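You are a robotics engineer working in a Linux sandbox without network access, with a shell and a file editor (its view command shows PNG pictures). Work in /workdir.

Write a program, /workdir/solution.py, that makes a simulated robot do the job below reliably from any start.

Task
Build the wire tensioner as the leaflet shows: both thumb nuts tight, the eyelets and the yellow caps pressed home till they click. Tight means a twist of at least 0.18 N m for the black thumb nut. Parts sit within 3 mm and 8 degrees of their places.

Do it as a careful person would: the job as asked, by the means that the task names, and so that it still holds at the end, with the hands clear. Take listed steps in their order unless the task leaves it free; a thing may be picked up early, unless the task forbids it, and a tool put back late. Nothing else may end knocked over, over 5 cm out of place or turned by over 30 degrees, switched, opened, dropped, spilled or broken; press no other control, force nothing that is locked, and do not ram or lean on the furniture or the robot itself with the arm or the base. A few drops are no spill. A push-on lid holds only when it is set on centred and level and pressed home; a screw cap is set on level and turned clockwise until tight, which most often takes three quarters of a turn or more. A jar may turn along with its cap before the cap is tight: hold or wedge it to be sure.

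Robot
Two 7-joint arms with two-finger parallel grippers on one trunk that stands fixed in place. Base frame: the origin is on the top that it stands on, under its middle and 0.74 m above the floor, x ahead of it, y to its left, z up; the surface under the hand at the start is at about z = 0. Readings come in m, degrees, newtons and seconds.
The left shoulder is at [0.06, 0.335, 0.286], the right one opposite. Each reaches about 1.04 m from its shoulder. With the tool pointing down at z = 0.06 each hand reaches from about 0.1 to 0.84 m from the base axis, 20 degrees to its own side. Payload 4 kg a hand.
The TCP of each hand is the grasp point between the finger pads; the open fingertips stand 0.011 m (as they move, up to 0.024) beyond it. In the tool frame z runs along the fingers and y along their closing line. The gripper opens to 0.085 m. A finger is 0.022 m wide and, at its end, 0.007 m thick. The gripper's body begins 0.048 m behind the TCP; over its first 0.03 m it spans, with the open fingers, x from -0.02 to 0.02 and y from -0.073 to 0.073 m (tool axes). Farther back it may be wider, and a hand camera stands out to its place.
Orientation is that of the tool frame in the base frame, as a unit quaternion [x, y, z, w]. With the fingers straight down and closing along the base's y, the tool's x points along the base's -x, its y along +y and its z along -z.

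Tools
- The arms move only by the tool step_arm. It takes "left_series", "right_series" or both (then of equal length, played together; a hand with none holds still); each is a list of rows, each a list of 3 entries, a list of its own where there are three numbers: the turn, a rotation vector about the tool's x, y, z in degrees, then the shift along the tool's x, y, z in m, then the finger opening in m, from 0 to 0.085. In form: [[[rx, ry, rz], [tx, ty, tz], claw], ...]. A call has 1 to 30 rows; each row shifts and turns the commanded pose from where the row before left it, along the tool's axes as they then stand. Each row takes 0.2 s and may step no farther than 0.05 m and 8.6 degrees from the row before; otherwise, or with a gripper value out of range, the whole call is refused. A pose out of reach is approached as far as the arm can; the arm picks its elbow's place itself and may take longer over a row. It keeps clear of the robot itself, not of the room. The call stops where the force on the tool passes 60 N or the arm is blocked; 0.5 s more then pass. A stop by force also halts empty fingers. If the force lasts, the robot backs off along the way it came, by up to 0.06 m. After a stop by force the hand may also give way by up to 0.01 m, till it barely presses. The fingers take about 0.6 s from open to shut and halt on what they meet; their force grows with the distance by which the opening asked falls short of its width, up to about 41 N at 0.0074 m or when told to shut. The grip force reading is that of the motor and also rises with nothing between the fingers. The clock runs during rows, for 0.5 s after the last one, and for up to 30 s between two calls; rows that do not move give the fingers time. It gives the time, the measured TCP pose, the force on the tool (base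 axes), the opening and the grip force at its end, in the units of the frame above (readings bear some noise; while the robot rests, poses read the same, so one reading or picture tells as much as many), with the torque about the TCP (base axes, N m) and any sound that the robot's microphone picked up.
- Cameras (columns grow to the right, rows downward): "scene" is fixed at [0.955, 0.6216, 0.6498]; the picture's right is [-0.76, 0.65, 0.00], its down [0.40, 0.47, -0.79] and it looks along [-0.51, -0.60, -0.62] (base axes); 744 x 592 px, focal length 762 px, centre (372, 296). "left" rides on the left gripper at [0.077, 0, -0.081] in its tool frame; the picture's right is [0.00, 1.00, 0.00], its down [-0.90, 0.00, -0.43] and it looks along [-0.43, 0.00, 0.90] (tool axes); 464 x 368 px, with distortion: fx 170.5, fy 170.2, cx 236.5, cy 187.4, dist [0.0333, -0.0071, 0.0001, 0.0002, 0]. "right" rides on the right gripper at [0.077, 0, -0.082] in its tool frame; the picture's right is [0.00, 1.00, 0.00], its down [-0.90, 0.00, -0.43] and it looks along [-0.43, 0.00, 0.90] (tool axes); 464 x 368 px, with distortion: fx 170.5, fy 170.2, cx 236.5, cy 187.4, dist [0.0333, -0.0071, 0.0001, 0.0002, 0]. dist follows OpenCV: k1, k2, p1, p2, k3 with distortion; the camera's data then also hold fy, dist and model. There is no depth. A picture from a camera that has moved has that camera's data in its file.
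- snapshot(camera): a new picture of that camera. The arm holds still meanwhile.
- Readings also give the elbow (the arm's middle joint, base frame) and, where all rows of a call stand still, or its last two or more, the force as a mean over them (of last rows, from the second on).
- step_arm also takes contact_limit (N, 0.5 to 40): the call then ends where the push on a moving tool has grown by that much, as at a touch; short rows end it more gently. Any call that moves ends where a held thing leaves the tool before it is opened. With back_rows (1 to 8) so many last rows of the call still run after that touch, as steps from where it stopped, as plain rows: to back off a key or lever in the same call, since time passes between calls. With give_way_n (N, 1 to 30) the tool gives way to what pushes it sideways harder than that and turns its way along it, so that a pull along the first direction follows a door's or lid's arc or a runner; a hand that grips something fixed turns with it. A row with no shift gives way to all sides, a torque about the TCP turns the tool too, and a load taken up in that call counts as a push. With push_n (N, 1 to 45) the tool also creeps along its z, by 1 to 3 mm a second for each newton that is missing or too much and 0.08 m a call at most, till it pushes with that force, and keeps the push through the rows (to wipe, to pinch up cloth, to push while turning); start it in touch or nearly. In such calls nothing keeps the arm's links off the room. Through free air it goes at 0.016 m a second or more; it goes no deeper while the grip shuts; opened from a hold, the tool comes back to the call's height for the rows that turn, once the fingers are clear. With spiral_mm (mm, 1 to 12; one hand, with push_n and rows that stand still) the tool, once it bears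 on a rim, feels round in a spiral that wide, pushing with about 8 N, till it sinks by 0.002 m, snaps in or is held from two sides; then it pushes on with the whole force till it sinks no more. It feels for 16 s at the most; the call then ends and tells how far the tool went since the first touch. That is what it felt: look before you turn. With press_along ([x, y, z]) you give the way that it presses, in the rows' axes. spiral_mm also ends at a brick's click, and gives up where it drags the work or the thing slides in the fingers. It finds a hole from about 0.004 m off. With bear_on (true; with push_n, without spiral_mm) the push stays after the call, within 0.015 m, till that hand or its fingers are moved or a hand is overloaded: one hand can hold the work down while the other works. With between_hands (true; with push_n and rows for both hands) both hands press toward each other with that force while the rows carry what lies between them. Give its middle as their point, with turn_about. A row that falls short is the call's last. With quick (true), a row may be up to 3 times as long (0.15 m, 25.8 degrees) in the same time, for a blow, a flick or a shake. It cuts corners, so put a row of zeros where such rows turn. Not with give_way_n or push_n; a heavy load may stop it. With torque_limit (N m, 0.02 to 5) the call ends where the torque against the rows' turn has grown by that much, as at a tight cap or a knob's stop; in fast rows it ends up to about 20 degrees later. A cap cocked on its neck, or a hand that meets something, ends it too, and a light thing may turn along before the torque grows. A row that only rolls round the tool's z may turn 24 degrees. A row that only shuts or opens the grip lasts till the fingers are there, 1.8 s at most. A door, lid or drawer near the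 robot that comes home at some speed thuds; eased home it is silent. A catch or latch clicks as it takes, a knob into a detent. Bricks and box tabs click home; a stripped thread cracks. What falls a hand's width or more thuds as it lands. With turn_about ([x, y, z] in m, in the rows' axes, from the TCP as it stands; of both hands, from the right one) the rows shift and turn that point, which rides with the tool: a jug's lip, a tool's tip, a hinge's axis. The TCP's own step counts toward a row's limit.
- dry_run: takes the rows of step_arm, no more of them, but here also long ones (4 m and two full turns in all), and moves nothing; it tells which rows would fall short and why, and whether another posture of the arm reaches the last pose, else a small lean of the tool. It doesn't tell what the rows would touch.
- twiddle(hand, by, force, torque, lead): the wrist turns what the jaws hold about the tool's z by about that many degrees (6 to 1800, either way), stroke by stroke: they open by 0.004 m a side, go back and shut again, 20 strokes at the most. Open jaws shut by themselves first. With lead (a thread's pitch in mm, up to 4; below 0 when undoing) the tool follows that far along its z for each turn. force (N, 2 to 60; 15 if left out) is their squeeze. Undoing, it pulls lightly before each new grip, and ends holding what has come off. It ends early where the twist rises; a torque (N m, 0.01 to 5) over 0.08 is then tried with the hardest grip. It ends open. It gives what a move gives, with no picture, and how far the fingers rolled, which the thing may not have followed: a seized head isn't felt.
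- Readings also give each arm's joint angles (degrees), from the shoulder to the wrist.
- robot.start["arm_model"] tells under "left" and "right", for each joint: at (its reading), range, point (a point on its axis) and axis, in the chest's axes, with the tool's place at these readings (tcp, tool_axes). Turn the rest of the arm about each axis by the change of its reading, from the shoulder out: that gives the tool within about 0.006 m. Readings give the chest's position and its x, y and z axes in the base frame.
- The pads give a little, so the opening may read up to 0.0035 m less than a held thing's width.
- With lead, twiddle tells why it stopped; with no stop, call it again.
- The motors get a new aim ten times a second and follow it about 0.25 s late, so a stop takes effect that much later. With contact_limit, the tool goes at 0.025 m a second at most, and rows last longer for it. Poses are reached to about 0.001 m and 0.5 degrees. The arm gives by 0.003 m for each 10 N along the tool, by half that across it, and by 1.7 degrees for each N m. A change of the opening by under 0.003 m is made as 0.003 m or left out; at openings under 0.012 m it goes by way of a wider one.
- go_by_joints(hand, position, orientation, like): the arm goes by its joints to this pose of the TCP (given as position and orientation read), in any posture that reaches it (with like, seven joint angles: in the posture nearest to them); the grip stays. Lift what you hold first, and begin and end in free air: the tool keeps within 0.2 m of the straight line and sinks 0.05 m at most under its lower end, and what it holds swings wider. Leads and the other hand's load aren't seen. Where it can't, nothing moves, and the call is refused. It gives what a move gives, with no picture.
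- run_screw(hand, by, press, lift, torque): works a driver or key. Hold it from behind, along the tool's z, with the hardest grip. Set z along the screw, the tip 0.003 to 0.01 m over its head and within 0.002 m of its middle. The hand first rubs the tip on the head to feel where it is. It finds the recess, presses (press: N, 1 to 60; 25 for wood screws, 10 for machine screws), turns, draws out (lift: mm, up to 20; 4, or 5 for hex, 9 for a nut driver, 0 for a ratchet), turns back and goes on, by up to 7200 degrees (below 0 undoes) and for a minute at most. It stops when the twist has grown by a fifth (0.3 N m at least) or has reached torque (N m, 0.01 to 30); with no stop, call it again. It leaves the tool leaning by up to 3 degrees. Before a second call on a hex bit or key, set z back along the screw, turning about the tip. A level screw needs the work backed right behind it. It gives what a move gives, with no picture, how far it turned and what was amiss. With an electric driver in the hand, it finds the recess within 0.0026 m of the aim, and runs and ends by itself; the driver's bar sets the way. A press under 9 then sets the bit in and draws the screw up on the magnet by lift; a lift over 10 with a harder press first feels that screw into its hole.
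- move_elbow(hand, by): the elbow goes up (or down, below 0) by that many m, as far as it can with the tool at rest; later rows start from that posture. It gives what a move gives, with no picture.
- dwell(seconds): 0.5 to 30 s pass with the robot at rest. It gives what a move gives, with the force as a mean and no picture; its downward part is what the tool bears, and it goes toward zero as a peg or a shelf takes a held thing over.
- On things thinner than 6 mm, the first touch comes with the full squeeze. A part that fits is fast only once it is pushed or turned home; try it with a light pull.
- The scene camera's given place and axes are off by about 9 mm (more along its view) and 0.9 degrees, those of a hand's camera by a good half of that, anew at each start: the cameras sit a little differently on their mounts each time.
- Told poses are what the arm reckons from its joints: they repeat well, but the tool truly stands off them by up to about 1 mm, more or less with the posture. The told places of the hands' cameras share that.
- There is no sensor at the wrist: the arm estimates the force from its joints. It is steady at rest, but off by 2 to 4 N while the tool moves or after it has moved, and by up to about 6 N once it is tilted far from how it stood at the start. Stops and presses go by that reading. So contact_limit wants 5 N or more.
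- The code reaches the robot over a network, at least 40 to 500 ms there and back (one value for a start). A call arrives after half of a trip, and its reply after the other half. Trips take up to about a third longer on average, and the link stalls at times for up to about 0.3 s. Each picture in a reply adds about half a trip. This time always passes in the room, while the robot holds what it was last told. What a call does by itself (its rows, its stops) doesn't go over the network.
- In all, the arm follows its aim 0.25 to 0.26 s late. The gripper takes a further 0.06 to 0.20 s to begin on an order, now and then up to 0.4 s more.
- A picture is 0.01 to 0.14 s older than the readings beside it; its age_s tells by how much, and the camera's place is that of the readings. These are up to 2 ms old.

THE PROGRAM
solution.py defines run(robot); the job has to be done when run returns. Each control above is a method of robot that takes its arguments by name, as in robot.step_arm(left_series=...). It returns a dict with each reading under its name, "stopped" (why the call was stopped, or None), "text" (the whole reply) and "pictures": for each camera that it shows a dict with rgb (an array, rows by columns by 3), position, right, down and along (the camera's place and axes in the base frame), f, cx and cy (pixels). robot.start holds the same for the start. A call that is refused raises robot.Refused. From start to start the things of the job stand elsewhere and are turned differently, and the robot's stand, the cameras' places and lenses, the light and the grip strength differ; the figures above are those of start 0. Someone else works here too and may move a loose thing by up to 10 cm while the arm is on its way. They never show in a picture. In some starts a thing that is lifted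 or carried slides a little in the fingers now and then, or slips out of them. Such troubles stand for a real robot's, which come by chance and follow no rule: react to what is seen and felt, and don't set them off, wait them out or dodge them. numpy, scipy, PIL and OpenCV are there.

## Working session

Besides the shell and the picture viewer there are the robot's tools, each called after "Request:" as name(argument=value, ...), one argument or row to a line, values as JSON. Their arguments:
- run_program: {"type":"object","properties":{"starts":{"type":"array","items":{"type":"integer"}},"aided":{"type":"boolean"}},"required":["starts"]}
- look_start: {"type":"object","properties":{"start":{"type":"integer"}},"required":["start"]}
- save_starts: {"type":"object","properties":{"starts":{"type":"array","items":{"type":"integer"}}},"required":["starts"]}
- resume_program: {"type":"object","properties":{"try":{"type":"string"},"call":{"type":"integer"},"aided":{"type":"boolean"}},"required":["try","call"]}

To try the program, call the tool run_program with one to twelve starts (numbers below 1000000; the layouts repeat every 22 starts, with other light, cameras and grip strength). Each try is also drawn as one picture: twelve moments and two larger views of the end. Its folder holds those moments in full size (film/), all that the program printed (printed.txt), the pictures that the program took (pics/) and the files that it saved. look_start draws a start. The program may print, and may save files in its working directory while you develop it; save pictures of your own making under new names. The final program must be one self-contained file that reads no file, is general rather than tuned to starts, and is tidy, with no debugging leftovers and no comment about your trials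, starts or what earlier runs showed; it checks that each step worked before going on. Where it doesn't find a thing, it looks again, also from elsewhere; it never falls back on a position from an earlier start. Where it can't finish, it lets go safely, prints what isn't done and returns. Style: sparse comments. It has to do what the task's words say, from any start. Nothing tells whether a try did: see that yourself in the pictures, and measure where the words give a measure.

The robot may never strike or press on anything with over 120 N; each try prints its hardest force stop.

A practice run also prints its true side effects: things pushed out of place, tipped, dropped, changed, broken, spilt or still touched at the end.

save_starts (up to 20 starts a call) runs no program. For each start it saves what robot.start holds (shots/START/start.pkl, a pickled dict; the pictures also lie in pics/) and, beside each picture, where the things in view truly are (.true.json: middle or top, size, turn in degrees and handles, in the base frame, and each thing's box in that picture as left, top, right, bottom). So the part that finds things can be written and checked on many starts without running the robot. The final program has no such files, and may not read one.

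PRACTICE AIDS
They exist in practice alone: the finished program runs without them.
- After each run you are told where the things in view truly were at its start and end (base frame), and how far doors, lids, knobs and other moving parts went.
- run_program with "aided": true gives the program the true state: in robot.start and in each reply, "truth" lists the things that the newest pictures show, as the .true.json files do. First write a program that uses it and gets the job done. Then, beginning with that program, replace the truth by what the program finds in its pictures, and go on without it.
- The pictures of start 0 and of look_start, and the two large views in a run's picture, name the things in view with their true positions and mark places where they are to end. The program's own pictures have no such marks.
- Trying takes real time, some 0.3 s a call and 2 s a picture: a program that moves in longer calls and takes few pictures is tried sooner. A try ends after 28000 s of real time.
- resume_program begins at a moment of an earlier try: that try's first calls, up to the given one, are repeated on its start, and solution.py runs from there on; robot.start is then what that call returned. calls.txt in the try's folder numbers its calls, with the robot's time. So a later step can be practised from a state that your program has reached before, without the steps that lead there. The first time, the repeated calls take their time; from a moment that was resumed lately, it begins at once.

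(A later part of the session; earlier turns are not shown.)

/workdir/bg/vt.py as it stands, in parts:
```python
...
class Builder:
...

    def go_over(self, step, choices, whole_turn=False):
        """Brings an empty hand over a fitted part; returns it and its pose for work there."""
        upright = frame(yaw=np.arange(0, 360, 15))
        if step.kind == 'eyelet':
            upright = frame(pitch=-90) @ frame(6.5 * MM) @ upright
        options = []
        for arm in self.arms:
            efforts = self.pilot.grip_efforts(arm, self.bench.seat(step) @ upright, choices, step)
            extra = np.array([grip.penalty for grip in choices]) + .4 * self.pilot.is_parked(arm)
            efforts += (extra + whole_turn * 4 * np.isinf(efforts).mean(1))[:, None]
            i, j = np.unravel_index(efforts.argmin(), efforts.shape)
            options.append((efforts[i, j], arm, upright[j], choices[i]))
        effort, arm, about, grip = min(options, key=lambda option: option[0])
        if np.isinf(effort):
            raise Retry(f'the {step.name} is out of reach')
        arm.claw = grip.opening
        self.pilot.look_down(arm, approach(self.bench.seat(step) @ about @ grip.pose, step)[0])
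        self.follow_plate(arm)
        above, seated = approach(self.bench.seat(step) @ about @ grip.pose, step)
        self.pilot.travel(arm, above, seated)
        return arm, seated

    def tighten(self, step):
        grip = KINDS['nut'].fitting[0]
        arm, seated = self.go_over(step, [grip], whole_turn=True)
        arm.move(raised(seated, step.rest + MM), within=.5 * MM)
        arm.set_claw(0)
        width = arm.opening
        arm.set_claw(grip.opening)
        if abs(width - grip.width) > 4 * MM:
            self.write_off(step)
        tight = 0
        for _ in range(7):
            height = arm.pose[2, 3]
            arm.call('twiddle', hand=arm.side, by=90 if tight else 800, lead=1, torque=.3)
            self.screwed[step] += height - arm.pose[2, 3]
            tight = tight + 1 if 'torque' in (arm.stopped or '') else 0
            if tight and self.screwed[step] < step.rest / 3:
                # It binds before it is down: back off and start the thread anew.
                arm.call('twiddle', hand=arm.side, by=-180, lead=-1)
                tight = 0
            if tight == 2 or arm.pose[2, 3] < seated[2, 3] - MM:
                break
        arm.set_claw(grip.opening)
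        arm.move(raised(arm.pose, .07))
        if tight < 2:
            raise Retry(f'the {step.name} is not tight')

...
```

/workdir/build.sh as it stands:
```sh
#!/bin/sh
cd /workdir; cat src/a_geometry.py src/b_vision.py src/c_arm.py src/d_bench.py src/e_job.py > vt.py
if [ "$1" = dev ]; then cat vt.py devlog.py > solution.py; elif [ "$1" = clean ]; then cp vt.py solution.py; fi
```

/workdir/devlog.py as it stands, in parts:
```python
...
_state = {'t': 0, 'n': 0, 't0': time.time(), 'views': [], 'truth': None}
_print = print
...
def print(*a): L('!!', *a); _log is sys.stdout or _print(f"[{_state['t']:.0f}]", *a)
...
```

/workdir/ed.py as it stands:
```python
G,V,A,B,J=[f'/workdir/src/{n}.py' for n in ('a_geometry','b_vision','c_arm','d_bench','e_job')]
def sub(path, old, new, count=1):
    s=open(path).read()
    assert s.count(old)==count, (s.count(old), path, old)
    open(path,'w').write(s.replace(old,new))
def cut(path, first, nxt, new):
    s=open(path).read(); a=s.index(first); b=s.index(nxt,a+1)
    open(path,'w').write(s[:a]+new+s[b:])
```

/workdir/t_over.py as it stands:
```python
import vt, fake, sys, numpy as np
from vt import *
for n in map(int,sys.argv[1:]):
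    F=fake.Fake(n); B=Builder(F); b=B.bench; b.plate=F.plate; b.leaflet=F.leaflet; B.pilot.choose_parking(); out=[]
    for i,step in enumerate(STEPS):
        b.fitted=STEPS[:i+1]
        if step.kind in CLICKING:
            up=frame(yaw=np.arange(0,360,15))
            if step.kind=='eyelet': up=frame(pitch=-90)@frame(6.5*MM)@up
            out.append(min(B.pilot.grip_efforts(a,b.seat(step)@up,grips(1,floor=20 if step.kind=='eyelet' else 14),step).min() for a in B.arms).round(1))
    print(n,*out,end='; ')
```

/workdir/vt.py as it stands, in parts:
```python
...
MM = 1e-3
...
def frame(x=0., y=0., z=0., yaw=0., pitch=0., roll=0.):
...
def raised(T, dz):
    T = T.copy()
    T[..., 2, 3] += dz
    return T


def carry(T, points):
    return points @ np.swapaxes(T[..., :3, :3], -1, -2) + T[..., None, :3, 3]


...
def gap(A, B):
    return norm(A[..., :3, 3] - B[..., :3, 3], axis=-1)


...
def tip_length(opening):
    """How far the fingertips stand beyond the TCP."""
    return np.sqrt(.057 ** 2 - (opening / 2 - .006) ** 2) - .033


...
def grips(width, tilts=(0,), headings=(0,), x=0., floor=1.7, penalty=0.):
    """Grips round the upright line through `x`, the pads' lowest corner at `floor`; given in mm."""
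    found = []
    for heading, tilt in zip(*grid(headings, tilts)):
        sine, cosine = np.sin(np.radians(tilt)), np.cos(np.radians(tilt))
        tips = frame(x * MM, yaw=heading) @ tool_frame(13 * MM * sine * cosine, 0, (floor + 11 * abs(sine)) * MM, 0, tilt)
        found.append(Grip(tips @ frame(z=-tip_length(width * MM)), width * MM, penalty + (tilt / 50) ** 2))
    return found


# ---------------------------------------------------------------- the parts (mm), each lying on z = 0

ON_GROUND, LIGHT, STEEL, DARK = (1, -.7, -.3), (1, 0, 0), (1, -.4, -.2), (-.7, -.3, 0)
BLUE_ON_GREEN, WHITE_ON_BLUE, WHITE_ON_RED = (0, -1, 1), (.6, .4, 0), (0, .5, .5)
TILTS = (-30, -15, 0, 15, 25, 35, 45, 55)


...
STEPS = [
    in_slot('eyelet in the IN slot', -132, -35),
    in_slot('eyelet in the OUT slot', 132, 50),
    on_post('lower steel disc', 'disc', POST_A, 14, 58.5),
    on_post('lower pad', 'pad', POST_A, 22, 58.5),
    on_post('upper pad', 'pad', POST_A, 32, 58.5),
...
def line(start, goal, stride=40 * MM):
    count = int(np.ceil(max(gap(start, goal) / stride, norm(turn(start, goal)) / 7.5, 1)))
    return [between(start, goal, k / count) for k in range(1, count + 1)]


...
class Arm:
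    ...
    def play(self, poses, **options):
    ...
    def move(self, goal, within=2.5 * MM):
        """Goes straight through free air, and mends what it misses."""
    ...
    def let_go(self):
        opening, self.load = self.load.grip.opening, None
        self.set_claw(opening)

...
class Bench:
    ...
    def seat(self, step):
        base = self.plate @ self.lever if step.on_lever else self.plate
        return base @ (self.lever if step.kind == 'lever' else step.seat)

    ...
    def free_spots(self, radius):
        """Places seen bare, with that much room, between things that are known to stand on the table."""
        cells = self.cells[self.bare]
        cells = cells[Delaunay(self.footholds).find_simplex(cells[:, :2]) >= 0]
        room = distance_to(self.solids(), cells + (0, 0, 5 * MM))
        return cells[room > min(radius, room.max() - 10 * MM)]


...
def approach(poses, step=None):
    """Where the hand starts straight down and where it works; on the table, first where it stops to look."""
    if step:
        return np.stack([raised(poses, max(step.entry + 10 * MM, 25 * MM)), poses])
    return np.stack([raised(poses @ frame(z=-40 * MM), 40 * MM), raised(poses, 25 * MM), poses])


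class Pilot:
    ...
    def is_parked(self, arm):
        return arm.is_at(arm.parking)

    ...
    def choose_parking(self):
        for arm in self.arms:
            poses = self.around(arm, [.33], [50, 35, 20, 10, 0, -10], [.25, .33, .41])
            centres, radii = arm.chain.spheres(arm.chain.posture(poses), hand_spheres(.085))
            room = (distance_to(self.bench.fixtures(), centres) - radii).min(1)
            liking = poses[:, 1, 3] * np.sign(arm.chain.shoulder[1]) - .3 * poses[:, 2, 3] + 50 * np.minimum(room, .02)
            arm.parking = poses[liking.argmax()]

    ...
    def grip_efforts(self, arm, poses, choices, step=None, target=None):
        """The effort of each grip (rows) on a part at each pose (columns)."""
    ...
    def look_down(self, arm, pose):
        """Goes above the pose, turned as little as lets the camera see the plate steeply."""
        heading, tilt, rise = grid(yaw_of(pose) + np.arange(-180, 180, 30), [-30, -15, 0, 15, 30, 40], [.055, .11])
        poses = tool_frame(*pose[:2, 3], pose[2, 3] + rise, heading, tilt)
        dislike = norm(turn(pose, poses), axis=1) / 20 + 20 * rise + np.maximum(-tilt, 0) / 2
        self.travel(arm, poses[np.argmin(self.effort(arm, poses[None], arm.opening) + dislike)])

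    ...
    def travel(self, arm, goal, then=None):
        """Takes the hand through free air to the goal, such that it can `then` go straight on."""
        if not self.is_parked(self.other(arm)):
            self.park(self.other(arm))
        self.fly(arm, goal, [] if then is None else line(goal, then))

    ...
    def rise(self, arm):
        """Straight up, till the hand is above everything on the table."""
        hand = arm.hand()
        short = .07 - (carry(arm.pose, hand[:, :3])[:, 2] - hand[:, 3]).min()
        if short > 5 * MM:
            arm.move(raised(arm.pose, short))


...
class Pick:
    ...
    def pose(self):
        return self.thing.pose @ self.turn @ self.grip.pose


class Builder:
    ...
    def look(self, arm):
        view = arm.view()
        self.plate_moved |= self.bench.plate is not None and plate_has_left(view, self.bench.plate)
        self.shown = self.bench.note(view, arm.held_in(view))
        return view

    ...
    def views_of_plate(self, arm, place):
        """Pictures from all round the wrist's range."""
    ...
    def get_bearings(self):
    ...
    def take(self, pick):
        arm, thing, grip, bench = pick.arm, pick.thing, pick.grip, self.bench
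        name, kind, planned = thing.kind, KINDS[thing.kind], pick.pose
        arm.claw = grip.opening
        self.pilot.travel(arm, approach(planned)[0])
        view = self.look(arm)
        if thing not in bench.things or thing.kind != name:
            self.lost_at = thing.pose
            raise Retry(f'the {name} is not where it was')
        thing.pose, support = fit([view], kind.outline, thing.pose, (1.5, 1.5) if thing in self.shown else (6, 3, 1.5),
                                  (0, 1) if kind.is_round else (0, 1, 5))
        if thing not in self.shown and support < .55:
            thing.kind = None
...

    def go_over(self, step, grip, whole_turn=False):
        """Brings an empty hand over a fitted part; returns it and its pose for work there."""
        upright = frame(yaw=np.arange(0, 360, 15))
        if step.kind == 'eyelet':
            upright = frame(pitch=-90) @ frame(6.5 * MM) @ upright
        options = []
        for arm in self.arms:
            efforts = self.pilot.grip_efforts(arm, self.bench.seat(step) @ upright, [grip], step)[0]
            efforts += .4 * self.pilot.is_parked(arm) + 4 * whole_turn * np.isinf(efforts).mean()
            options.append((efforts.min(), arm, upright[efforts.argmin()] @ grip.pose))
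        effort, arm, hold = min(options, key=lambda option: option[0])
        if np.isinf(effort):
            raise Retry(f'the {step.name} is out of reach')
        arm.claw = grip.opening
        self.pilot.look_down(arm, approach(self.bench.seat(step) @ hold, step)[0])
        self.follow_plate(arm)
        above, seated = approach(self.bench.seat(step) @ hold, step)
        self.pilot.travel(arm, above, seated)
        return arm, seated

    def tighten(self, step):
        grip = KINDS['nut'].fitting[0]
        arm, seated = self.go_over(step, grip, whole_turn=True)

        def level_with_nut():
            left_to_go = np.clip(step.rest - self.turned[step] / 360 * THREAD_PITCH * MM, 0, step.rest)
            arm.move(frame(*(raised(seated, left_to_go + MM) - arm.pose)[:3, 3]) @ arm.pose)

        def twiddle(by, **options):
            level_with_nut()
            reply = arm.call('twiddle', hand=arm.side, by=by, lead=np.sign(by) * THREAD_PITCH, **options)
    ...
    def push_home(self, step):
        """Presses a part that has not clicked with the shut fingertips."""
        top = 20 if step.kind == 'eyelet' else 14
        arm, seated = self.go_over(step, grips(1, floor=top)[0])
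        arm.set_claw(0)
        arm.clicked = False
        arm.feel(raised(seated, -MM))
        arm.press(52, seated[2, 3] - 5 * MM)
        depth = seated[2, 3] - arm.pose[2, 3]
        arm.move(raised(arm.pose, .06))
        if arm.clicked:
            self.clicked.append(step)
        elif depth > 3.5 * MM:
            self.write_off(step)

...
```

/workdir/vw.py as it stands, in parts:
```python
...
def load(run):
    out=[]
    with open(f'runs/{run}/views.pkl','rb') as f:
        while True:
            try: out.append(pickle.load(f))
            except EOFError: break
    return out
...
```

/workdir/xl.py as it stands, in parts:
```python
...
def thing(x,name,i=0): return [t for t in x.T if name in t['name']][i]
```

```bash
cd /workdir && python - <<'E'
from ed import *
sub(J,"arm, seated = self.go_over(step, grips(1, floor=top)[0])","arm, seated = self.go_over(step, pushes(top))")
sub(J,"arm, seated = self.go_over(step, grip, whole_turn=True)","arm, seated = self.go_over(step, [grip], whole_turn=True)")
sub(J,"def go_over(self, step, grip, whole_turn=False):","def go_over(self, step, choices, whole_turn=False):")
sub(J,"""        for arm in self.arms:
            efforts = self.pilot.grip_efforts(arm, self.bench.seat(step) @ upright, [grip], step)[0]
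            efforts += .4 * self.pilot.is_parked(arm) + 4 * whole_turn * np.isinf(efforts).mean()
""","""        for arm, grip in product(self.arms, choices):
            efforts = self.pilot.grip_efforts(arm, self.bench.seat(step) @ upright, [grip], step)[0]
            efforts += grip.penalty + .4 * self.pilot.is_parked(arm) + 4 * whole_turn * np.isinf(efforts).mean()
""")
sub(J,"        arm.claw = grip.opening\n        self.pilot.look_down(arm, approach(self.bench.seat(step) @ hold","        arm.claw = choices[0].opening\n        self.pilot.look_down(arm, approach(self.bench.seat(step) @ hold")
sub(G,"""    return found

""","""    return found


def pushes(top):
    \"\"\"Shut fingertips flat on a part's top, or, where the hand has to lean, their lowest edge on its middle.\"\"\"
    leaning = [grips(1, [tilt], x=x, floor=top, penalty=10.)[0] for tilt, x in ((-20, -6.2), (20, 6.2), (35, 2.9))]
    return grips(1, floor=top) + leaning

""")
E
./build.sh; sed -i 's/grips(1,floor=20 if step.kind==.eyelet. else 14)/pushes(20 if step.kind=="eyelet" else 14)/' t_over.py; python t_over.py 12 15; python - <<'E'
from vt import *
for g in pushes(14):
    c=carry(g.pose,np.array([[x*MM,0,tip_length(.001)] for x in(-11,11)])); print((c*1e3).round(1).tolist())
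E
```

```text
12 0.6 1.6 0.7 0.7 0.7; 15 0.7 1.0 0.7 0.7 0.8; [[-11.0, 0.0, 14.0], [11.0, 0.0, 14.0]]
[[-20.7, 0.0, 21.5], [-0.0, 0.0, 14.0]]
[[0.0, 0.0, 14.0], [20.7, 0.0, 21.5]]
[[-0.0, 0.0, 14.0], [18.0, 0.0, 26.6]]
```

```bash
cd /workdir && cat > x2.py <<'E'

def run(robot):
    B = Builder(robot); B.get_bearings(); b = B.bench; rng = np.random.default_rng(int(b.plate[0, 3] * 1e4))
    order = [12, 12, 12, 0, 0, 7, 7, 9, 10, 10, 2, 3, 6, 12, 12, 0]
    for k, i in enumerate(order):
        step = STEPS[i]
        try:
            picks = [p for p in B.picks(step) if p.thing.support > .5 and not getattr(p.thing, 'used', 0)]
            if not picks: continue
            pick = min(picks, key=lambda p: p.effort - 2 * p.direct); arm = pick.arm; B.take(pick)
            over = k % 2 == 0
            spots = b.free_spots(.05)
            spot = carry(b.plate, np.array([[rng.uniform(-.12, .12), rng.uniform(-.06, .06), 0]]))[0] if over else spots[np.argsort(norm(spots - arm.pose[:3, 3], axis=1))[rng.integers(min(10, len(spots)))]]
            goal = arm.pose.copy(); goal[:2, 3] = spot[:2]; goal[2, 3] += rng.uniform(0, .035)
            B.pilot.travel(arm, goal)
            a = rng.uniform(0, 6.3); d = frame(.025 * np.cos(a), .025 * np.sin(a))
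            arm.play([inv(d) @ inv(d) @ goal], ) if False else arm.move(inv(d) @ inv(d) @ goal)
            op = arm.load.grip.opening; arm.load = None; arm.claw = op
            arm.play(line(arm.aim, d @ d @ goal, .025)); time.sleep(1)
            B.pilot.look_down(arm, raised(goal, -.03)); B.look(arm)
            for t in b.things:
                if gap(t.pose, frame(*spot)) < .12 and t.kind == step.kind: t.used = k < 12
            T = [t for t in _state['truth'] if t['name'].split()[-1].replace('arm', 'lever') == step.kind]
            t = min(T, key=lambda t: norm(np.subtract(t['centre'], spot))) if T else None
            _print(_state['n'], step.kind, 'plate' if over else 'table', t and (np.round(np.subtract(t['centre'], spot) * 1e3).tolist(), t.get('tilt')))
        except Retry as e:
            _print('retry', step.kind, e)
            for arm in B.arms:
                if arm.load: arm.let_go()
                B.pilot.rise(arm)
    for arm in B.arms: B.views_of_plate(arm, b.plate)
E
cat vt.py devlog.py x2.py > solution.py
```

```text
(no output)
```

Request:
run_program(
  starts=[0,2,4,13],
  aided=true,
)

```text
start 0: the program ran to its end; ended at 340 s after 266 calls; force stops 0; side effects: none; picture: runs/030_start0/film.png
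truly, at the start (base frame, m): tensioner plate middle [0.466, 0.102, 0.029], turned -9.0 degrees; steel pressure disc middle [0.683, 0.038, 0.004], turned 153.0 degrees; white wiper pad middle [0.495, -0.097, 0.005], turned -147.0 degrees; white wiper pad middle [0.772, 0.128, 0.005], turned 168.0 degrees; steel pressure disc middle [0.594, -0.065, 0.004], turned 114.0 degrees; tension wheel middle [0.798, -0.007, 0.008], turned -75.0 degrees; orange dancer arm middle [0.193, 0.242, 0.016], turned 140.0 degrees; pink guide pulley middle [0.247, 0.002, 0.006], turned -42.0 degrees; pink guide pulley middle [0.192, 0.124, 0.006], turned 137.0 degrees; black thumb nut middle [0.614, 0.283, 0.008], turned -116.0 degrees; black thumb nut middle [0.526, -0.035, 0.008], turned -145.0 degrees; yellow retaining cap middle [0.145, 0.169, 0.007], turned -5.0 degrees; yellow retaining cap middle [0.25, 0.113, 0.007], turned 28.0 degrees; yellow retaining cap middle [0.279, -0.148, 0.007], turned -19.0 degrees; red wire eyelet middle [0.074, -0.056, 0.007], turned 48.0 degrees; red wire eyelet middle [0.155, -0.018, 0.007], turned 91.0 degrees
truly, at the end (base frame, m): tensioner plate middle [0.466, 0.102, 0.029], turned -9.0 degrees; steel pressure disc middle [0.683, 0.038, 0.004], turned 153.0 degrees; white wiper pad middle [0.596, -0.141, 0.005], turned -143.0 degrees; white wiper pad middle [0.772, 0.128, 0.005], turned 168.0 degrees; steel pressure disc middle [0.542, 0.067, 0.028], turned 112.0 degrees; tension wheel middle [0.536, 0.112, 0.036], turned -74.0 degrees; orange dancer arm middle [0.2, 0.263, 0.016], turned 137.0 degrees; pink guide pulley middle [0.244, 0.045, 0.006], turned -56.0 degrees; pink guide pulley middle [0.539, 0.074, 0.018], turned 140.0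 degrees; black thumb nut middle [0.581, 0.122, 0.02], turned -111.0 degrees; black thumb nut middle [0.516, 0.243, 0.008], turned -136.0 degrees; yellow retaining cap middle [0.593, 0.105, 0.019], turned 2.0 degrees; yellow retaining cap middle [0.109, 0.1, 0.007], turned 20.0 degrees; yellow retaining cap middle [0.35, 0.165, 0.019], turned -16.0 degrees; red wire eyelet middle [0.074, -0.056, 0.007], turned 48.0 degrees; red wire eyelet middle [0.186, -0.042, 0.007], turned 64.0 degrees
37 cap plate ([12.0, 38.0, 19.0], 0)
49 cap table ([9.0, -0.0, 7.0], 0)
63 cap plate ([-34.0, -2.0, 19.0], 0)
74 eyelet table ([36.0, 33.0, 7.0], 90)
retry nut the right hand did not get there: out of reach
101 nut plate ([-2.0, 35.0, 20.0], 0)
114 lever table ([25.0, 38.0, 16.0], 0)
126 pulley plate ([19.0, 3.0, 18.0], 0)
138 pulley table ([-6.0, -30.0, 6.0], 0)
150 disc plate ([-29.0, 4.0, 28.0], 0)
162 pad table ([21.0, -41.0, 5.0], 0)
173 wheel plate ([31.0, 13.0, 36.0], 8)

start 2: the program ran to its end; ended at 324 s after 261 calls; force stops 0; side effects: none; picture: runs/030_start2/film.png
truly, at the start (base frame, m): tensioner plate middle [0.55, -0.055, 0.029], turned 0.0 degrees; steel pressure disc middle [0.362, -0.029, 0.004], turned 167.0 degrees; white wiper pad middle [0.333, -0.107, 0.005], turned -15.0 degrees; white wiper pad middle [0.478, -0.179, 0.005], turned -100.0 degrees; steel pressure disc middle [0.475, -0.291, 0.004], turned -44.0 degrees; tension wheel middle [0.49, 0.145, 0.008], turned -153.0 degrees; orange dancer arm middle [0.735, 0.139, 0.016], turned 96.0 degrees; pink guide pulley middle [0.632, 0.173, 0.006], turned -111.0 degrees; pink guide pulley middle [0.831, 0.04, 0.006], turned -118.0 degrees; black thumb nut middle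 [0.314, 0.029, 0.008], turned 7.0 degrees; black thumb nut middle [0.259, 0.019, 0.008], turned 64.0 degrees; yellow retaining cap middle [0.601, -0.199, 0.007], turned 5.0 degrees; yellow retaining cap middle [0.534, 0.074, 0.007], turned 60.0 degrees; yellow retaining cap middle [0.756, -0.213, 0.007], turned 156.0 degrees; red wire eyelet middle [0.69, -0.19, 0.007], turned -171.0 degrees; red wire eyelet middle [0.786, -0.07, 0.007], turned -25.0 degrees
truly, at the end (base frame, m): tensioner plate middle [0.55, -0.055, 0.029], turned 0.0 degrees; steel pressure disc middle [0.434, -0.045, 0.016], turned 170.0 degrees; white wiper pad middle [0.333, -0.107, 0.005], turned -15.0 degrees; white wiper pad middle [0.365, -0.224, 0.005], turned -93.0 degrees; steel pressure disc middle [0.475, -0.291, 0.004], turned -44.0 degrees; tension wheel middle [0.546, -0.177, 0.008], turned -167.0 degrees; orange dancer arm middle [0.735, 0.139, 0.016], turned 96.0 degrees; pink guide pulley middle [0.501, -0.058, 0.018], turned -116.0 degrees; pink guide pulley middle [0.831, 0.04, 0.006], turned -118.0 degrees; black thumb nut middle [0.6, 0.03, 0.013], turned 154.0 degrees; black thumb nut middle [0.259, 0.019, 0.008], turned 64.0 degrees; yellow retaining cap middle [0.601, -0.199, 0.007], turned 5.0 degrees; yellow retaining cap middle [0.568, -0.108, 0.019], turned 108.0 degrees; yellow retaining cap middle [0.487, -0.077, 0.019], turned -176.0 degrees; red wire eyelet middle [0.643, -0.187, 0.007], turned 109.0 degrees; red wire eyelet middle [0.617, -0.067, 0.019], turned -132.0 degrees
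36 cap plate ([-17.0, -14.0, 19.0], 0)
48 cap table ([-145.0, 143.0, 7.0], 0)
63 cap plate ([40.0, 4.0, 19.0], 0)
78 eyelet table ([69.0, 99.0, 7.0], 90)
94 eyelet plate ([4.0, -38.0, 19.0], 90)
109 nut table ([-91.0, -31.0, 8.0], 0)
123 pulley plate ([44.0, 22.0, 18.0], 0)
135 disc plate ([-20.0, -25.0, 16.0], 0)
147 pad table ([-35.0, 1.0, 5.0], 0)
162 wheel plate ([-13.0, -63.0, 8.0], 0)
retry eyelet the eyelet slipped out of the fingers

start 4: the program ran to its end; ended at 352 s after 263 calls; force stops 0; side effects: none; picture: runs/030_start4/film.png
truly, at the start (base frame, m): tensioner plate middle [0.295, 0.0, 0.029], turned -90.0 degrees; steel pressure disc middle [0.418, 0.365, 0.004], turned -22.0 degrees; white wiper pad middle [0.163, 0.308, 0.005], turned 61.0 degrees; white wiper pad middle [0.26, 0.324, 0.005], turned 103.0 degrees; steel pressure disc middle [0.189, 0.206, 0.004], turned -160.0 degrees; tension wheel middle [0.513, 0.15, 0.008], turned 14.0 degrees; orange dancer arm middle [0.11, 0.028, 0.016], turned -121.0 degrees; pink guide pulley middle [0.121, -0.157, 0.006], turned 2.0 degrees; pink guide pulley middle [0.465, 0.012, 0.006], turned -53.0 degrees; black thumb nut middle [0.166, 0.145, 0.008], turned -29.0 degrees; black thumb nut middle [0.366, -0.218, 0.008], turned -117.0 degrees; yellow retaining cap middle [0.281, -0.306, 0.007], turned -97.0 degrees; yellow retaining cap middle [0.401, -0.268, 0.007], turned -138.0 degrees; red wire eyelet middle [0.178, 0.078, 0.007], turned 102.0 degrees; red wire eyelet middle [0.437, -0.191, 0.007], turned 174.0 degrees; leaflet middle [0.68, -0.116, 0.133], turned -96.0 degrees
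truly, at the end (base frame, m): tensioner plate middle [0.295, 0.0, 0.029], turned -90.0 degrees; white wiper pad middle [0.163, 0.308, 0.005], turned 61.0 degrees; white wiper pad middle [0.334, 0.325, 0.005], turned 99.0 degrees; steel pressure disc middle [0.288, 0.103, 0.016], turned -133.0 degrees; tension wheel middle [0.513, 0.15, 0.008], turned 14.0 degrees; orange dancer arm middle [0.11, 0.028, 0.016], turned -121.0 degrees; pink guide pulley middle [0.125, -0.158, 0.006], turned 0.0 degrees; pink guide pulley middle [0.284, 0.07, 0.018], turned -50.0 degrees; black thumb nut middle [0.067, 0.062, 0.008], turned -65.0 degrees; black thumb nut middle [0.332, 0.112, 0.023], turned -123.0 degrees; yellow retaining cap middle [0.444, 0.036, 0.007], turned -133.0 degrees; yellow retaining cap middle [0.348, 0.035, 0.02], turned -21.0 degrees; yellow retaining cap middle [0.311, -0.244, 0.007], turned -131.0 degrees; red wire eyelet middle [0.178, 0.078, 0.007], turned 102.0 degrees; red wire eyelet middle [0.287, 0.231, 0.007], turned 175.0 degrees
38 cap plate ([28.0, 55.0, 20.0], 90)
50 cap table ([36.0, -19.0, 7.0], 0)
61 cap plate ([22.0, -79.0, 20.0], 90)
retry eyelet the eyelet needs another grip
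75 eyelet plate ([58.0, 52.0, 19.0], 90)
retry nut no clear way for the right arm
99 nut plate ([-15.0, 38.0, 23.0], 46)
111 pulley plate ([32.0, -25.0, 19.0], 4)
retry pulley no clear way for the left arm
135 disc plate ([-36.0, 17.0, 16.0], 0)
retry pad step_arm was refused: row 1 steps farther than a row can; nothing moved
retry wheel step_arm was refused: row 1 steps farther than a row can; nothing moved
retry cap the right arm was held up: None
158 cap plate ([2.0, 60.0, 20.0], 90)
169 eyelet table ([-13.0, 6.0, 7.0], 90)

start 13: the program ran to its end; ended at 325 s after 247 calls; force stops 0; side effects: none; picture: runs/030_start13/film.png
truly, at the start (base frame, m): tensioner plate middle [0.295, -0.05, 0.029], turned -90.0 degrees; steel pressure disc middle [0.448, -0.014, 0.004], turned 139.0 degrees; white wiper pad middle [0.297, 0.226, 0.005], turned -11.0 degrees; white wiper pad middle [0.49, 0.202, 0.005], turned 94.0 degrees; steel pressure disc middle [0.304, 0.305, 0.004], turned 35.0 degrees; tension wheel middle [0.383, 0.295, 0.008], turned -105.0 degrees; orange dancer arm middle [0.186, -0.418, 0.016], turned 89.0 degrees; pink guide pulley middle [0.339, -0.318, 0.006], turned -44.0 degrees; pink guide pulley middle [0.044, -0.148, 0.006], turned -153.0 degrees; black thumb nut middle [0.091, 0.126, 0.008], turned -58.0 degrees; black thumb nut middle [0.42, 0.11, 0.008], turned 59.0 degrees; yellow retaining cap middle [0.522, -0.229, 0.007], turned -173.0 degrees; yellow retaining cap middle [0.151, -0.259, 0.007], turned 155.0 degrees; red wire eyelet middle [0.5, -0.298, 0.007], turned -151.0 degrees; red wire eyelet middle [0.15, 0.061, 0.007], turned -32.0 degrees; leaflet middle [0.673, -0.039, 0.133], turned -93.0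 degrees
truly, at the end (base frame, m): tensioner plate middle [0.295, -0.05, 0.029], turned -90.0 degrees; steel pressure disc middle [0.448, -0.014, 0.004], turned 139.0 degrees; white wiper pad middle [0.339, 0.252, 0.005], turned -18.0 degrees; white wiper pad middle [0.49, 0.202, 0.005], turned 94.0 degrees; steel pressure disc middle [0.289, -0.051, 0.016], turned 21.0 degrees; tension wheel middle [0.383, 0.295, 0.008], turned -105.0 degrees; orange dancer arm middle [0.186, -0.418, 0.016], turned 89.0 degrees; pink guide pulley middle [0.339, -0.32, 0.006], turned -47.0 degrees; pink guide pulley middle [0.318, -0.093, 0.018], turned 143.0 degrees; black thumb nut middle [0.268, -0.165, 0.02], turned -56.0 degrees; black thumb nut middle [0.437, 0.17, 0.008], turned 56.0 degrees; yellow retaining cap middle [0.29, -0.016, 0.019], turned -61.0 degrees; yellow retaining cap middle [0.209, -0.309, 0.007], turned 150.0 degrees; yellow retaining cap middle [0.316, -0.25, 0.008], turned -53.0 degrees; red wire eyelet middle [0.317, -0.151, 0.019], turned 42.0 degrees; red wire eyelet middle [0.172, -0.026, 0.007], turned 141.0 degrees
36 cap plate ([-9.0, 39.0, 19.0], 180)
48 cap table ([9.0, -34.0, 7.0], 0)
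60 cap plate ([36.0, -95.0, 8.0], 85)
71 eyelet table ([47.0, -1.0, 7.0], 90)
82 eyelet plate ([34.0, -57.0, 19.0], 90)
96 nut table ([37.0, 20.0, 8.0], 0)
108 nut plate ([25.0, -43.0, 20.0], 0)
121 pulley plate ([37.0, -27.0, 18.0], 180)
retry pulley no clear way for the left arm
144 disc plate ([34.0, 34.0, 16.0], 0)
156 pad table ([14.0, 27.0, 5.0], 0)
```

```bash
cd /workdir; ls; wc -l src/*.py; cat build.sh; cat src/a_geometry.py
```

```text
a.png
am.py
ba.py
bg
build.sh
cal11.pkl
cs.py
devlog.py
e1.py
e2.py
e3.py
e4.py
e4h.py
e5.py
e6.py
e7.py
e8.py
ed.py
exp1.py
exp2.py
exp3.py
eye.py
f0.txt
f1.txt
fake.py
fall.txt
fk.sh
l0.txt
l15.txt
l17.txt
l21.txt
l3.txt
ld.py
mont.py
ns.py
p.py
pics
put.py
rect.py
runs
shim.py
shots
solution.py
src
src_old
start0
summ.py
t1.py
t2.py
t_15.py
t_15b.py
t_15c.py
t_feas.py
t_fix.py
t_h.py
t_l17.py
t_leaf.py
t_load.py
t_over.py
t_pl.py
t_pl2.py
t_rep.py
t_sight.py
t_slip.py
t_tone.py
t_way.py
t_way2.py
t_why.py
tr.py
v
vis0.py
vt.py
vw.py
x1.py
x2.py
xl.py
  293 src/a_geometry.py
  282 src/b_vision.py
  284 src/c_arm.py
  115 src/d_bench.py
  633 src/e_job.py
 1607 total
#!/bin/sh
cd /workdir; cat src/a_geometry.py src/b_vision.py src/c_arm.py src/d_bench.py src/e_job.py > vt.py
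if [ "$1" = dev ]; then cat vt.py devlog.py > solution.py; elif [ "$1" = clean ]; then cp vt.py solution.py; fi
"""Builds the wire tensioner: finds the plate and the parts with the cameras and fits them in the leaflet's order."""
from collections import Counter
from contextlib import suppress
from dataclasses import dataclass
from itertools import chain as concatenated, product

import cv2
import numpy as np
from numpy.linalg import inv, norm
from scipy.spatial import Delaunay
from scipy.spatial.transform import Rotation

MM = 1e-3
cv2.setNumThreads(1)


class Retry(Exception):
    """An attempt went wrong in a way that a fresh one may mend."""


# ---------------------------------------------------------------- frames and solids

def frame(x=0., y=0., z=0., yaw=0., pitch=0., roll=0.):
    x, y, z, yaw, pitch, roll = np.broadcast_arrays(x, y, z, yaw, pitch, roll)
    angles = np.stack([yaw, pitch, roll], -1).reshape(-1, 3)
    T = np.tile(np.eye(4), x.shape + (1, 1))
    T[..., :3, :3] = Rotation.from_euler('ZYX', angles, degrees=True).as_matrix().reshape(x.shape + (3, 3))
    T[..., :3, 3] = np.stack([x, y, z], -1)
    return T


def frame_from(position, axes):
    T = frame(*position)
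    T[:3, :3] = Rotation.from_matrix(np.transpose(axes)).as_matrix()
    return T


def tool_frame(x, y, z, heading, tilt):
    """Fingers down, camera toward `heading`; a positive `tilt` swings the fingers that way."""
    return frame(x, y, z, heading, -np.asarray(tilt), 180.)


def nudge(twist):
    T = np.eye(4)
    T[:3, :3], T[:3, 3] = cv2.Rodrigues(np.asarray(twist[3:], float))[0], twist[:3]
    return T


def raised(T, dz):
    T = T.copy()
    T[..., 2, 3] += dz
    return T


def carry(T, points):
    return points @ np.swapaxes(T[..., :3, :3], -1, -2) + T[..., None, :3, 3]


def turn(A, B):
    """Rotation vector from A to B in A's axes, in degrees."""
    return Rotation.from_matrix(np.swapaxes(A[..., :3, :3], -1, -2) @ B[..., :3, :3]).as_rotvec(degrees=True)


def gap(A, B):
    return norm(A[..., :3, 3] - B[..., :3, 3], axis=-1)


def between(A, B, share):
    return A @ nudge(np.r_[(inv(A) @ B)[:3, 3], np.radians(turn(A, B))] * share)


def yaw_of(T):
    return np.degrees(np.arctan2(T[..., 1, 0], T[..., 0, 0]))


def grid(*axes):
    return [a.ravel() for a in np.meshgrid(*axes)]


def block(x, y, length, width, bottom, top):
    """Prisms are (x, y, half length, half width, corner radius, bottom, top); given in mm."""
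    return np.array([x, y, length / 2, width / 2, 0, bottom, top]) * MM


def cylinder(x, y, radius, bottom, top):
    return np.array([x, y, 0, 0, radius, bottom, top]) * MM


def distance(prism, points):
    x, y, half_length, half_width, radius, bottom, top = prism.astype(points.dtype)
    a, b = abs(points[..., 0] - x) - half_length, abs(points[..., 1] - y) - half_width
    side = np.sqrt(np.maximum(a, 0) ** 2 + np.maximum(b, 0) ** 2) + np.minimum(np.maximum(a, b), 0) - radius
    end = np.maximum(bottom - points[..., 2], points[..., 2] - top)
    return np.sqrt(np.maximum(side, 0) ** 2 + np.maximum(end, 0) ** 2) + np.minimum(np.maximum(side, end), 0)


def distance_to(solids, points):
    """Distance of each point from the nearest of the solids, each (pose, prisms, margin)."""
    flat = points.reshape(-1, 3).astype(np.float32)
    nearest = np.ones(len(flat), np.float32)
    for pose, prisms, margin in solids:
        local = np.asfortranarray(carry(inv(pose).astype(np.float32), flat))
        for prism in prisms:
            nearest = np.minimum(nearest, distance(prism, local) - np.float32(margin))
    return nearest.reshape(points.shape[:-1])


def rim(prism, tone, count=32):
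    """Samples of a prism's top edge: point, outward normal, height of the side, colour step inward."""
    x, y, half_length, half_width, radius, bottom, top = prism
    if radius:
        angle = np.arange(count) * 2 * np.pi / count
        normals = np.c_[np.cos(angle), np.sin(angle)]
        points = radius * normals
    else:
        points, normals = [], []
        for normal in np.array([(1, 0), (0, 1), (-1, 0), (0, -1)]):
            half = np.array([half_length, half_width])
            along = normal[::-1] * half
            n = max(2, round(count * norm(along) / half.sum() / 2))
            points += [normal * half + along * t for t in np.linspace(-1, 1, n + 2)[1:-1]]
            normals += [normal] * n
    ones = np.ones((len(points), 1))
    return np.c_[np.add(points, (x, y)), top * ones, normals, 0 * ones, (top - bottom) * ones, ones * tone]


def ring(x, y, radius, height, tone, count=32):
    return rim(cylinder(x, y, radius, height, height), tone, count)


def silhouette(prisms, tone, count=32):
    edges = []
    for prism in prisms:
        edge = rim(prism, tone, count)
        beside = edge[:, :3] + (edge[:, 3:6] - (0, 0, 1)) * .3 * MM
        edges.append(edge[np.all([distance(other, beside) > 0 for other in prisms], axis=0)])
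    return np.vstack(edges)


# ---------------------------------------------------------------- grips

def tip_length(opening):
    """How far the fingertips stand beyond the TCP."""
    return np.sqrt(.057 ** 2 - (opening / 2 - .006) ** 2) - .033


@dataclass
class Grip:
    """The tool's pose in a part's frame, and the width between the fingers there."""
    pose: np.ndarray
    width: float
    penalty: float

    @property
    def opening(self):
        return self.width + 13 * MM


def grips(width, tilts=(0,), headings=(0,), x=0., floor=1.7, penalty=0.):
    """Grips round the upright line through `x`, the pads' lowest corner at `floor`; given in mm."""
    found = []
    for heading, tilt in zip(*grid(headings, tilts)):
        sine, cosine = np.sin(np.radians(tilt)), np.cos(np.radians(tilt))
        tips = frame(x * MM, yaw=heading) @ tool_frame(13 * MM * sine * cosine, 0, (floor + 11 * abs(sine)) * MM, 0, tilt)
        found.append(Grip(tips @ frame(z=-tip_length(width * MM)), width * MM, penalty + (tilt / 50) ** 2))
    return found


def pushes(top):
    """Shut fingertips flat on a part's top, or, where the hand has to lean, their lowest edge on its middle."""
    leaning = [grips(1, [tilt], x=x, floor=top, penalty=10.)[0] for tilt, x in ((-20, -6.2), (20, 6.2), (35, 2.9))]
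    return grips(1, floor=top) + leaning


# ---------------------------------------------------------------- the parts (mm), each lying on z = 0

ON_GROUND, LIGHT, STEEL, DARK = (1, -.7, -.3), (1, 0, 0), (1, -.4, -.2), (-.7, -.3, 0)
BLUE_ON_GREEN, WHITE_ON_BLUE, WHITE_ON_RED = (0, -1, 1), (.6, .4, 0), (0, .5, .5)
TILTS = (-30, -15, 0, 15, 25, 35, 45, 55)


@dataclass
class Kind:
    """`turns` leave the part looking the same; it is fitted in a `fitting` grip and may be moved in a `moving` one."""
    colour: str
    length: float
    width: float
    prisms: list
    outline: np.ndarray
    turns: np.ndarray
    fitting: list
    moving: list

    @property
    def height(self):
        return self.prisms[0][6]

    @property
    def is_round(self):
        return self.length == self.width


def round_kind(colour, diameter, height, tone, floor=1.7):
    moving = grips(diameter, TILTS, floor=floor) + grips(diameter, headings=(0, 180), x=6.5, floor=floor, penalty=1.)
    return Kind(colour, diameter, diameter, [cylinder(0, 0, diameter / 2, 0, height)],
                ring(0, 0, diameter / 2, height, tone), frame(yaw=np.arange(0, 360, 15)),
                grips(diameter, floor=floor), moving)


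def eyelet_kind():
    prisms = [block(-4, 0, 32, 22, .5, 12.5), block(16, 0, 8, 11, 4, 9)]
    outline = np.vstack([silhouette(prisms[:1], ON_GROUND), silhouette(prisms, ON_GROUND, 10)[-6:],
                         ring(-10, 0, 7, 13, WHITE_ON_RED, 16)])
    # The fingers point toward the tongue, so that a quarter turn brings it down with the hand still above the plate.
    fitting = (grips(22, (45, 50, 55, 58), x=-4, penalty=-1.) + grips(22, (-30, -35, -40), [180], x=-6))
    moving = (grips(22, TILTS, (0, 180), x=-4) + grips(40, TILTS, (90, 270), penalty=.5)
              + grips(22, (0, 15), (0, 180), x=-4, floor=9, penalty=2.5))
    return Kind('red', 32, 22, prisms, outline, frame(z=np.array([0, 13 * MM]), roll=[0, 180]), fitting, moving)


def lever_kind():
    body = [block(1, 0, 85, 16, 0, 8), cylinder(-41.5, 0, 10, 0, 10), cylinder(LEVER_PIN, 0, 8, 0, 11)]
    outline = np.vstack([silhouette(body, ON_GROUND, 28), ring(-41.5, 0, 3.5, 10, DARK, 12),
                         ring(-11.5, 0, 3.2, 8, DARK, 12)])
    moving = [grip for x in (-17, 0, 20) for grip in grips(16, TILTS, (0, 180), x=x, penalty=abs(x) / 100)]
    moving += grips(6, TILTS, range(0, 360, 30), x=LEVER_PIN, floor=13.5, penalty=2.)
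    return Kind('orange', 103, 16, body + [cylinder(LEVER_PIN, 0, 3, 0, 32)], outline, frame()[None],
                grips(16, headings=(0, 180), x=-18), moving)


LEVER_PIN, THREAD_PITCH = 43.5, 1.
KINDS = {
    'eyelet': eyelet_kind(),
    'disc': round_kind('plain', 36, 8, STEEL),
    'pad': round_kind('plain', 36, 10, LIGHT, floor=2.5),
    'wheel': round_kind('plain', 56, 16, LIGHT),
    'nut': round_kind('plain', 26, 16, ON_GROUND),
    'lever': lever_kind(),
    'pulley': round_kind('pink', 32, 12, LIGHT),
    'cap': round_kind('yellow', 16, 14, LIGHT),
}
LOOKALIKE, CLICKING = ('disc', 'pad'), ('eyelet', 'cap')

PLATE_TOP = 12 * MM
POST_A, POST_B, POST_C, PIVOT, STOP_PIN = (-75, -35), (-12, 30), (30, -42), (62, 45), (79.2, 20.4)
PLATE = [block(0, 0, 300, 150, 0, 12), cylinder(*POST_A, 3, 0, 58.5), cylinder(*POST_B, 5, 0, 38.5),
         cylinder(*POST_C, 3, 0, 34), cylinder(*PIVOT, 3, 0, 30), cylinder(*STOP_PIN, 2.5, 0, 20)]
LABELS = [block(-95, 58, 85, 14.3, 12, 12), block(-132, -60, 16.3, 10.6, 12, 12), block(108, 66, 22.6, 10.6, 12, 12)]
PLATE_OUTLINE = np.vstack([rim(PLATE[0], BLUE_ON_GREEN, 120)]
                          + [rim(label, WHITE_ON_BLUE, n) for label, n in zip(LABELS, (36, 12, 12))])

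LEAFLET_WIDTH, LEAFLET_DEPTH, LEAFLET_FACE, LEAFLET_SLOPE = 420, 193, 323, 55


@dataclass(eq=False)
class Step:
    """`seat` is the part's final pose on the plate or the lever; it meets its post `entry` above that
    and comes to rest `rest` above it, before it is pressed or screwed home."""
    name: str
    kind: str
    seat: np.ndarray
    entry: float
    rest: float = 0.
    on_lever: bool = False


def on_post(name, kind, post, bottom, tip, rest=0., on_lever=False):
    return Step(name, kind, frame(post[0] * MM, post[1] * MM, bottom * MM), (tip - bottom) * MM, rest * MM, on_lever)


def in_slot(name, x, y):
    return Step(name, 'eyelet', frame((x - 6.5) * MM, y * MM, 23 * MM, pitch=90), 9 * MM, 4 * MM)


LEVER_SEAT = frame(PIVOT[0] * MM, PIVOT[1] * MM, PLATE_TOP, -55) @ frame(41.5 * MM)
STEPS = [
    in_slot('eyelet in the IN slot', -132, -35),
    in_slot('eyelet in the OUT slot', 132, 50),
    on_post('lower steel disc', 'disc', POST_A, 14, 58.5),
    on_post('lower pad', 'pad', POST_A, 22, 58.5),
    on_post('upper pad', 'pad', POST_A, 32, 58.5),
    on_post('upper steel disc', 'disc', POST_A, 42, 58.5),
    on_post('tension wheel', 'wheel', POST_B, 14, 38.5),
    on_post('thumb nut over the discs', 'nut', POST_A, 50, 58.5, 6),
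    on_post('thumb nut over the wheel', 'nut', POST_B, 30, 38.5, 6),
    Step('dancer arm', 'lever', LEVER_SEAT, 18 * MM),
    on_post('pulley on the plate', 'pulley', POST_C, 14, 34),
    on_post('pulley on the dancer arm', 'pulley', (LEVER_PIN, 0), 11, 32, on_lever=True),
    on_post('cap over the plate pulley', 'cap', POST_C, 26, 34, 1.6),
    on_post('cap on the pivot', 'cap', PIVOT, 22, 30, 1.6),
    on_post('cap on the dancer arm', 'cap', (LEVER_PIN, 0), 23, 32, 1.6, on_lever=True),
]
```

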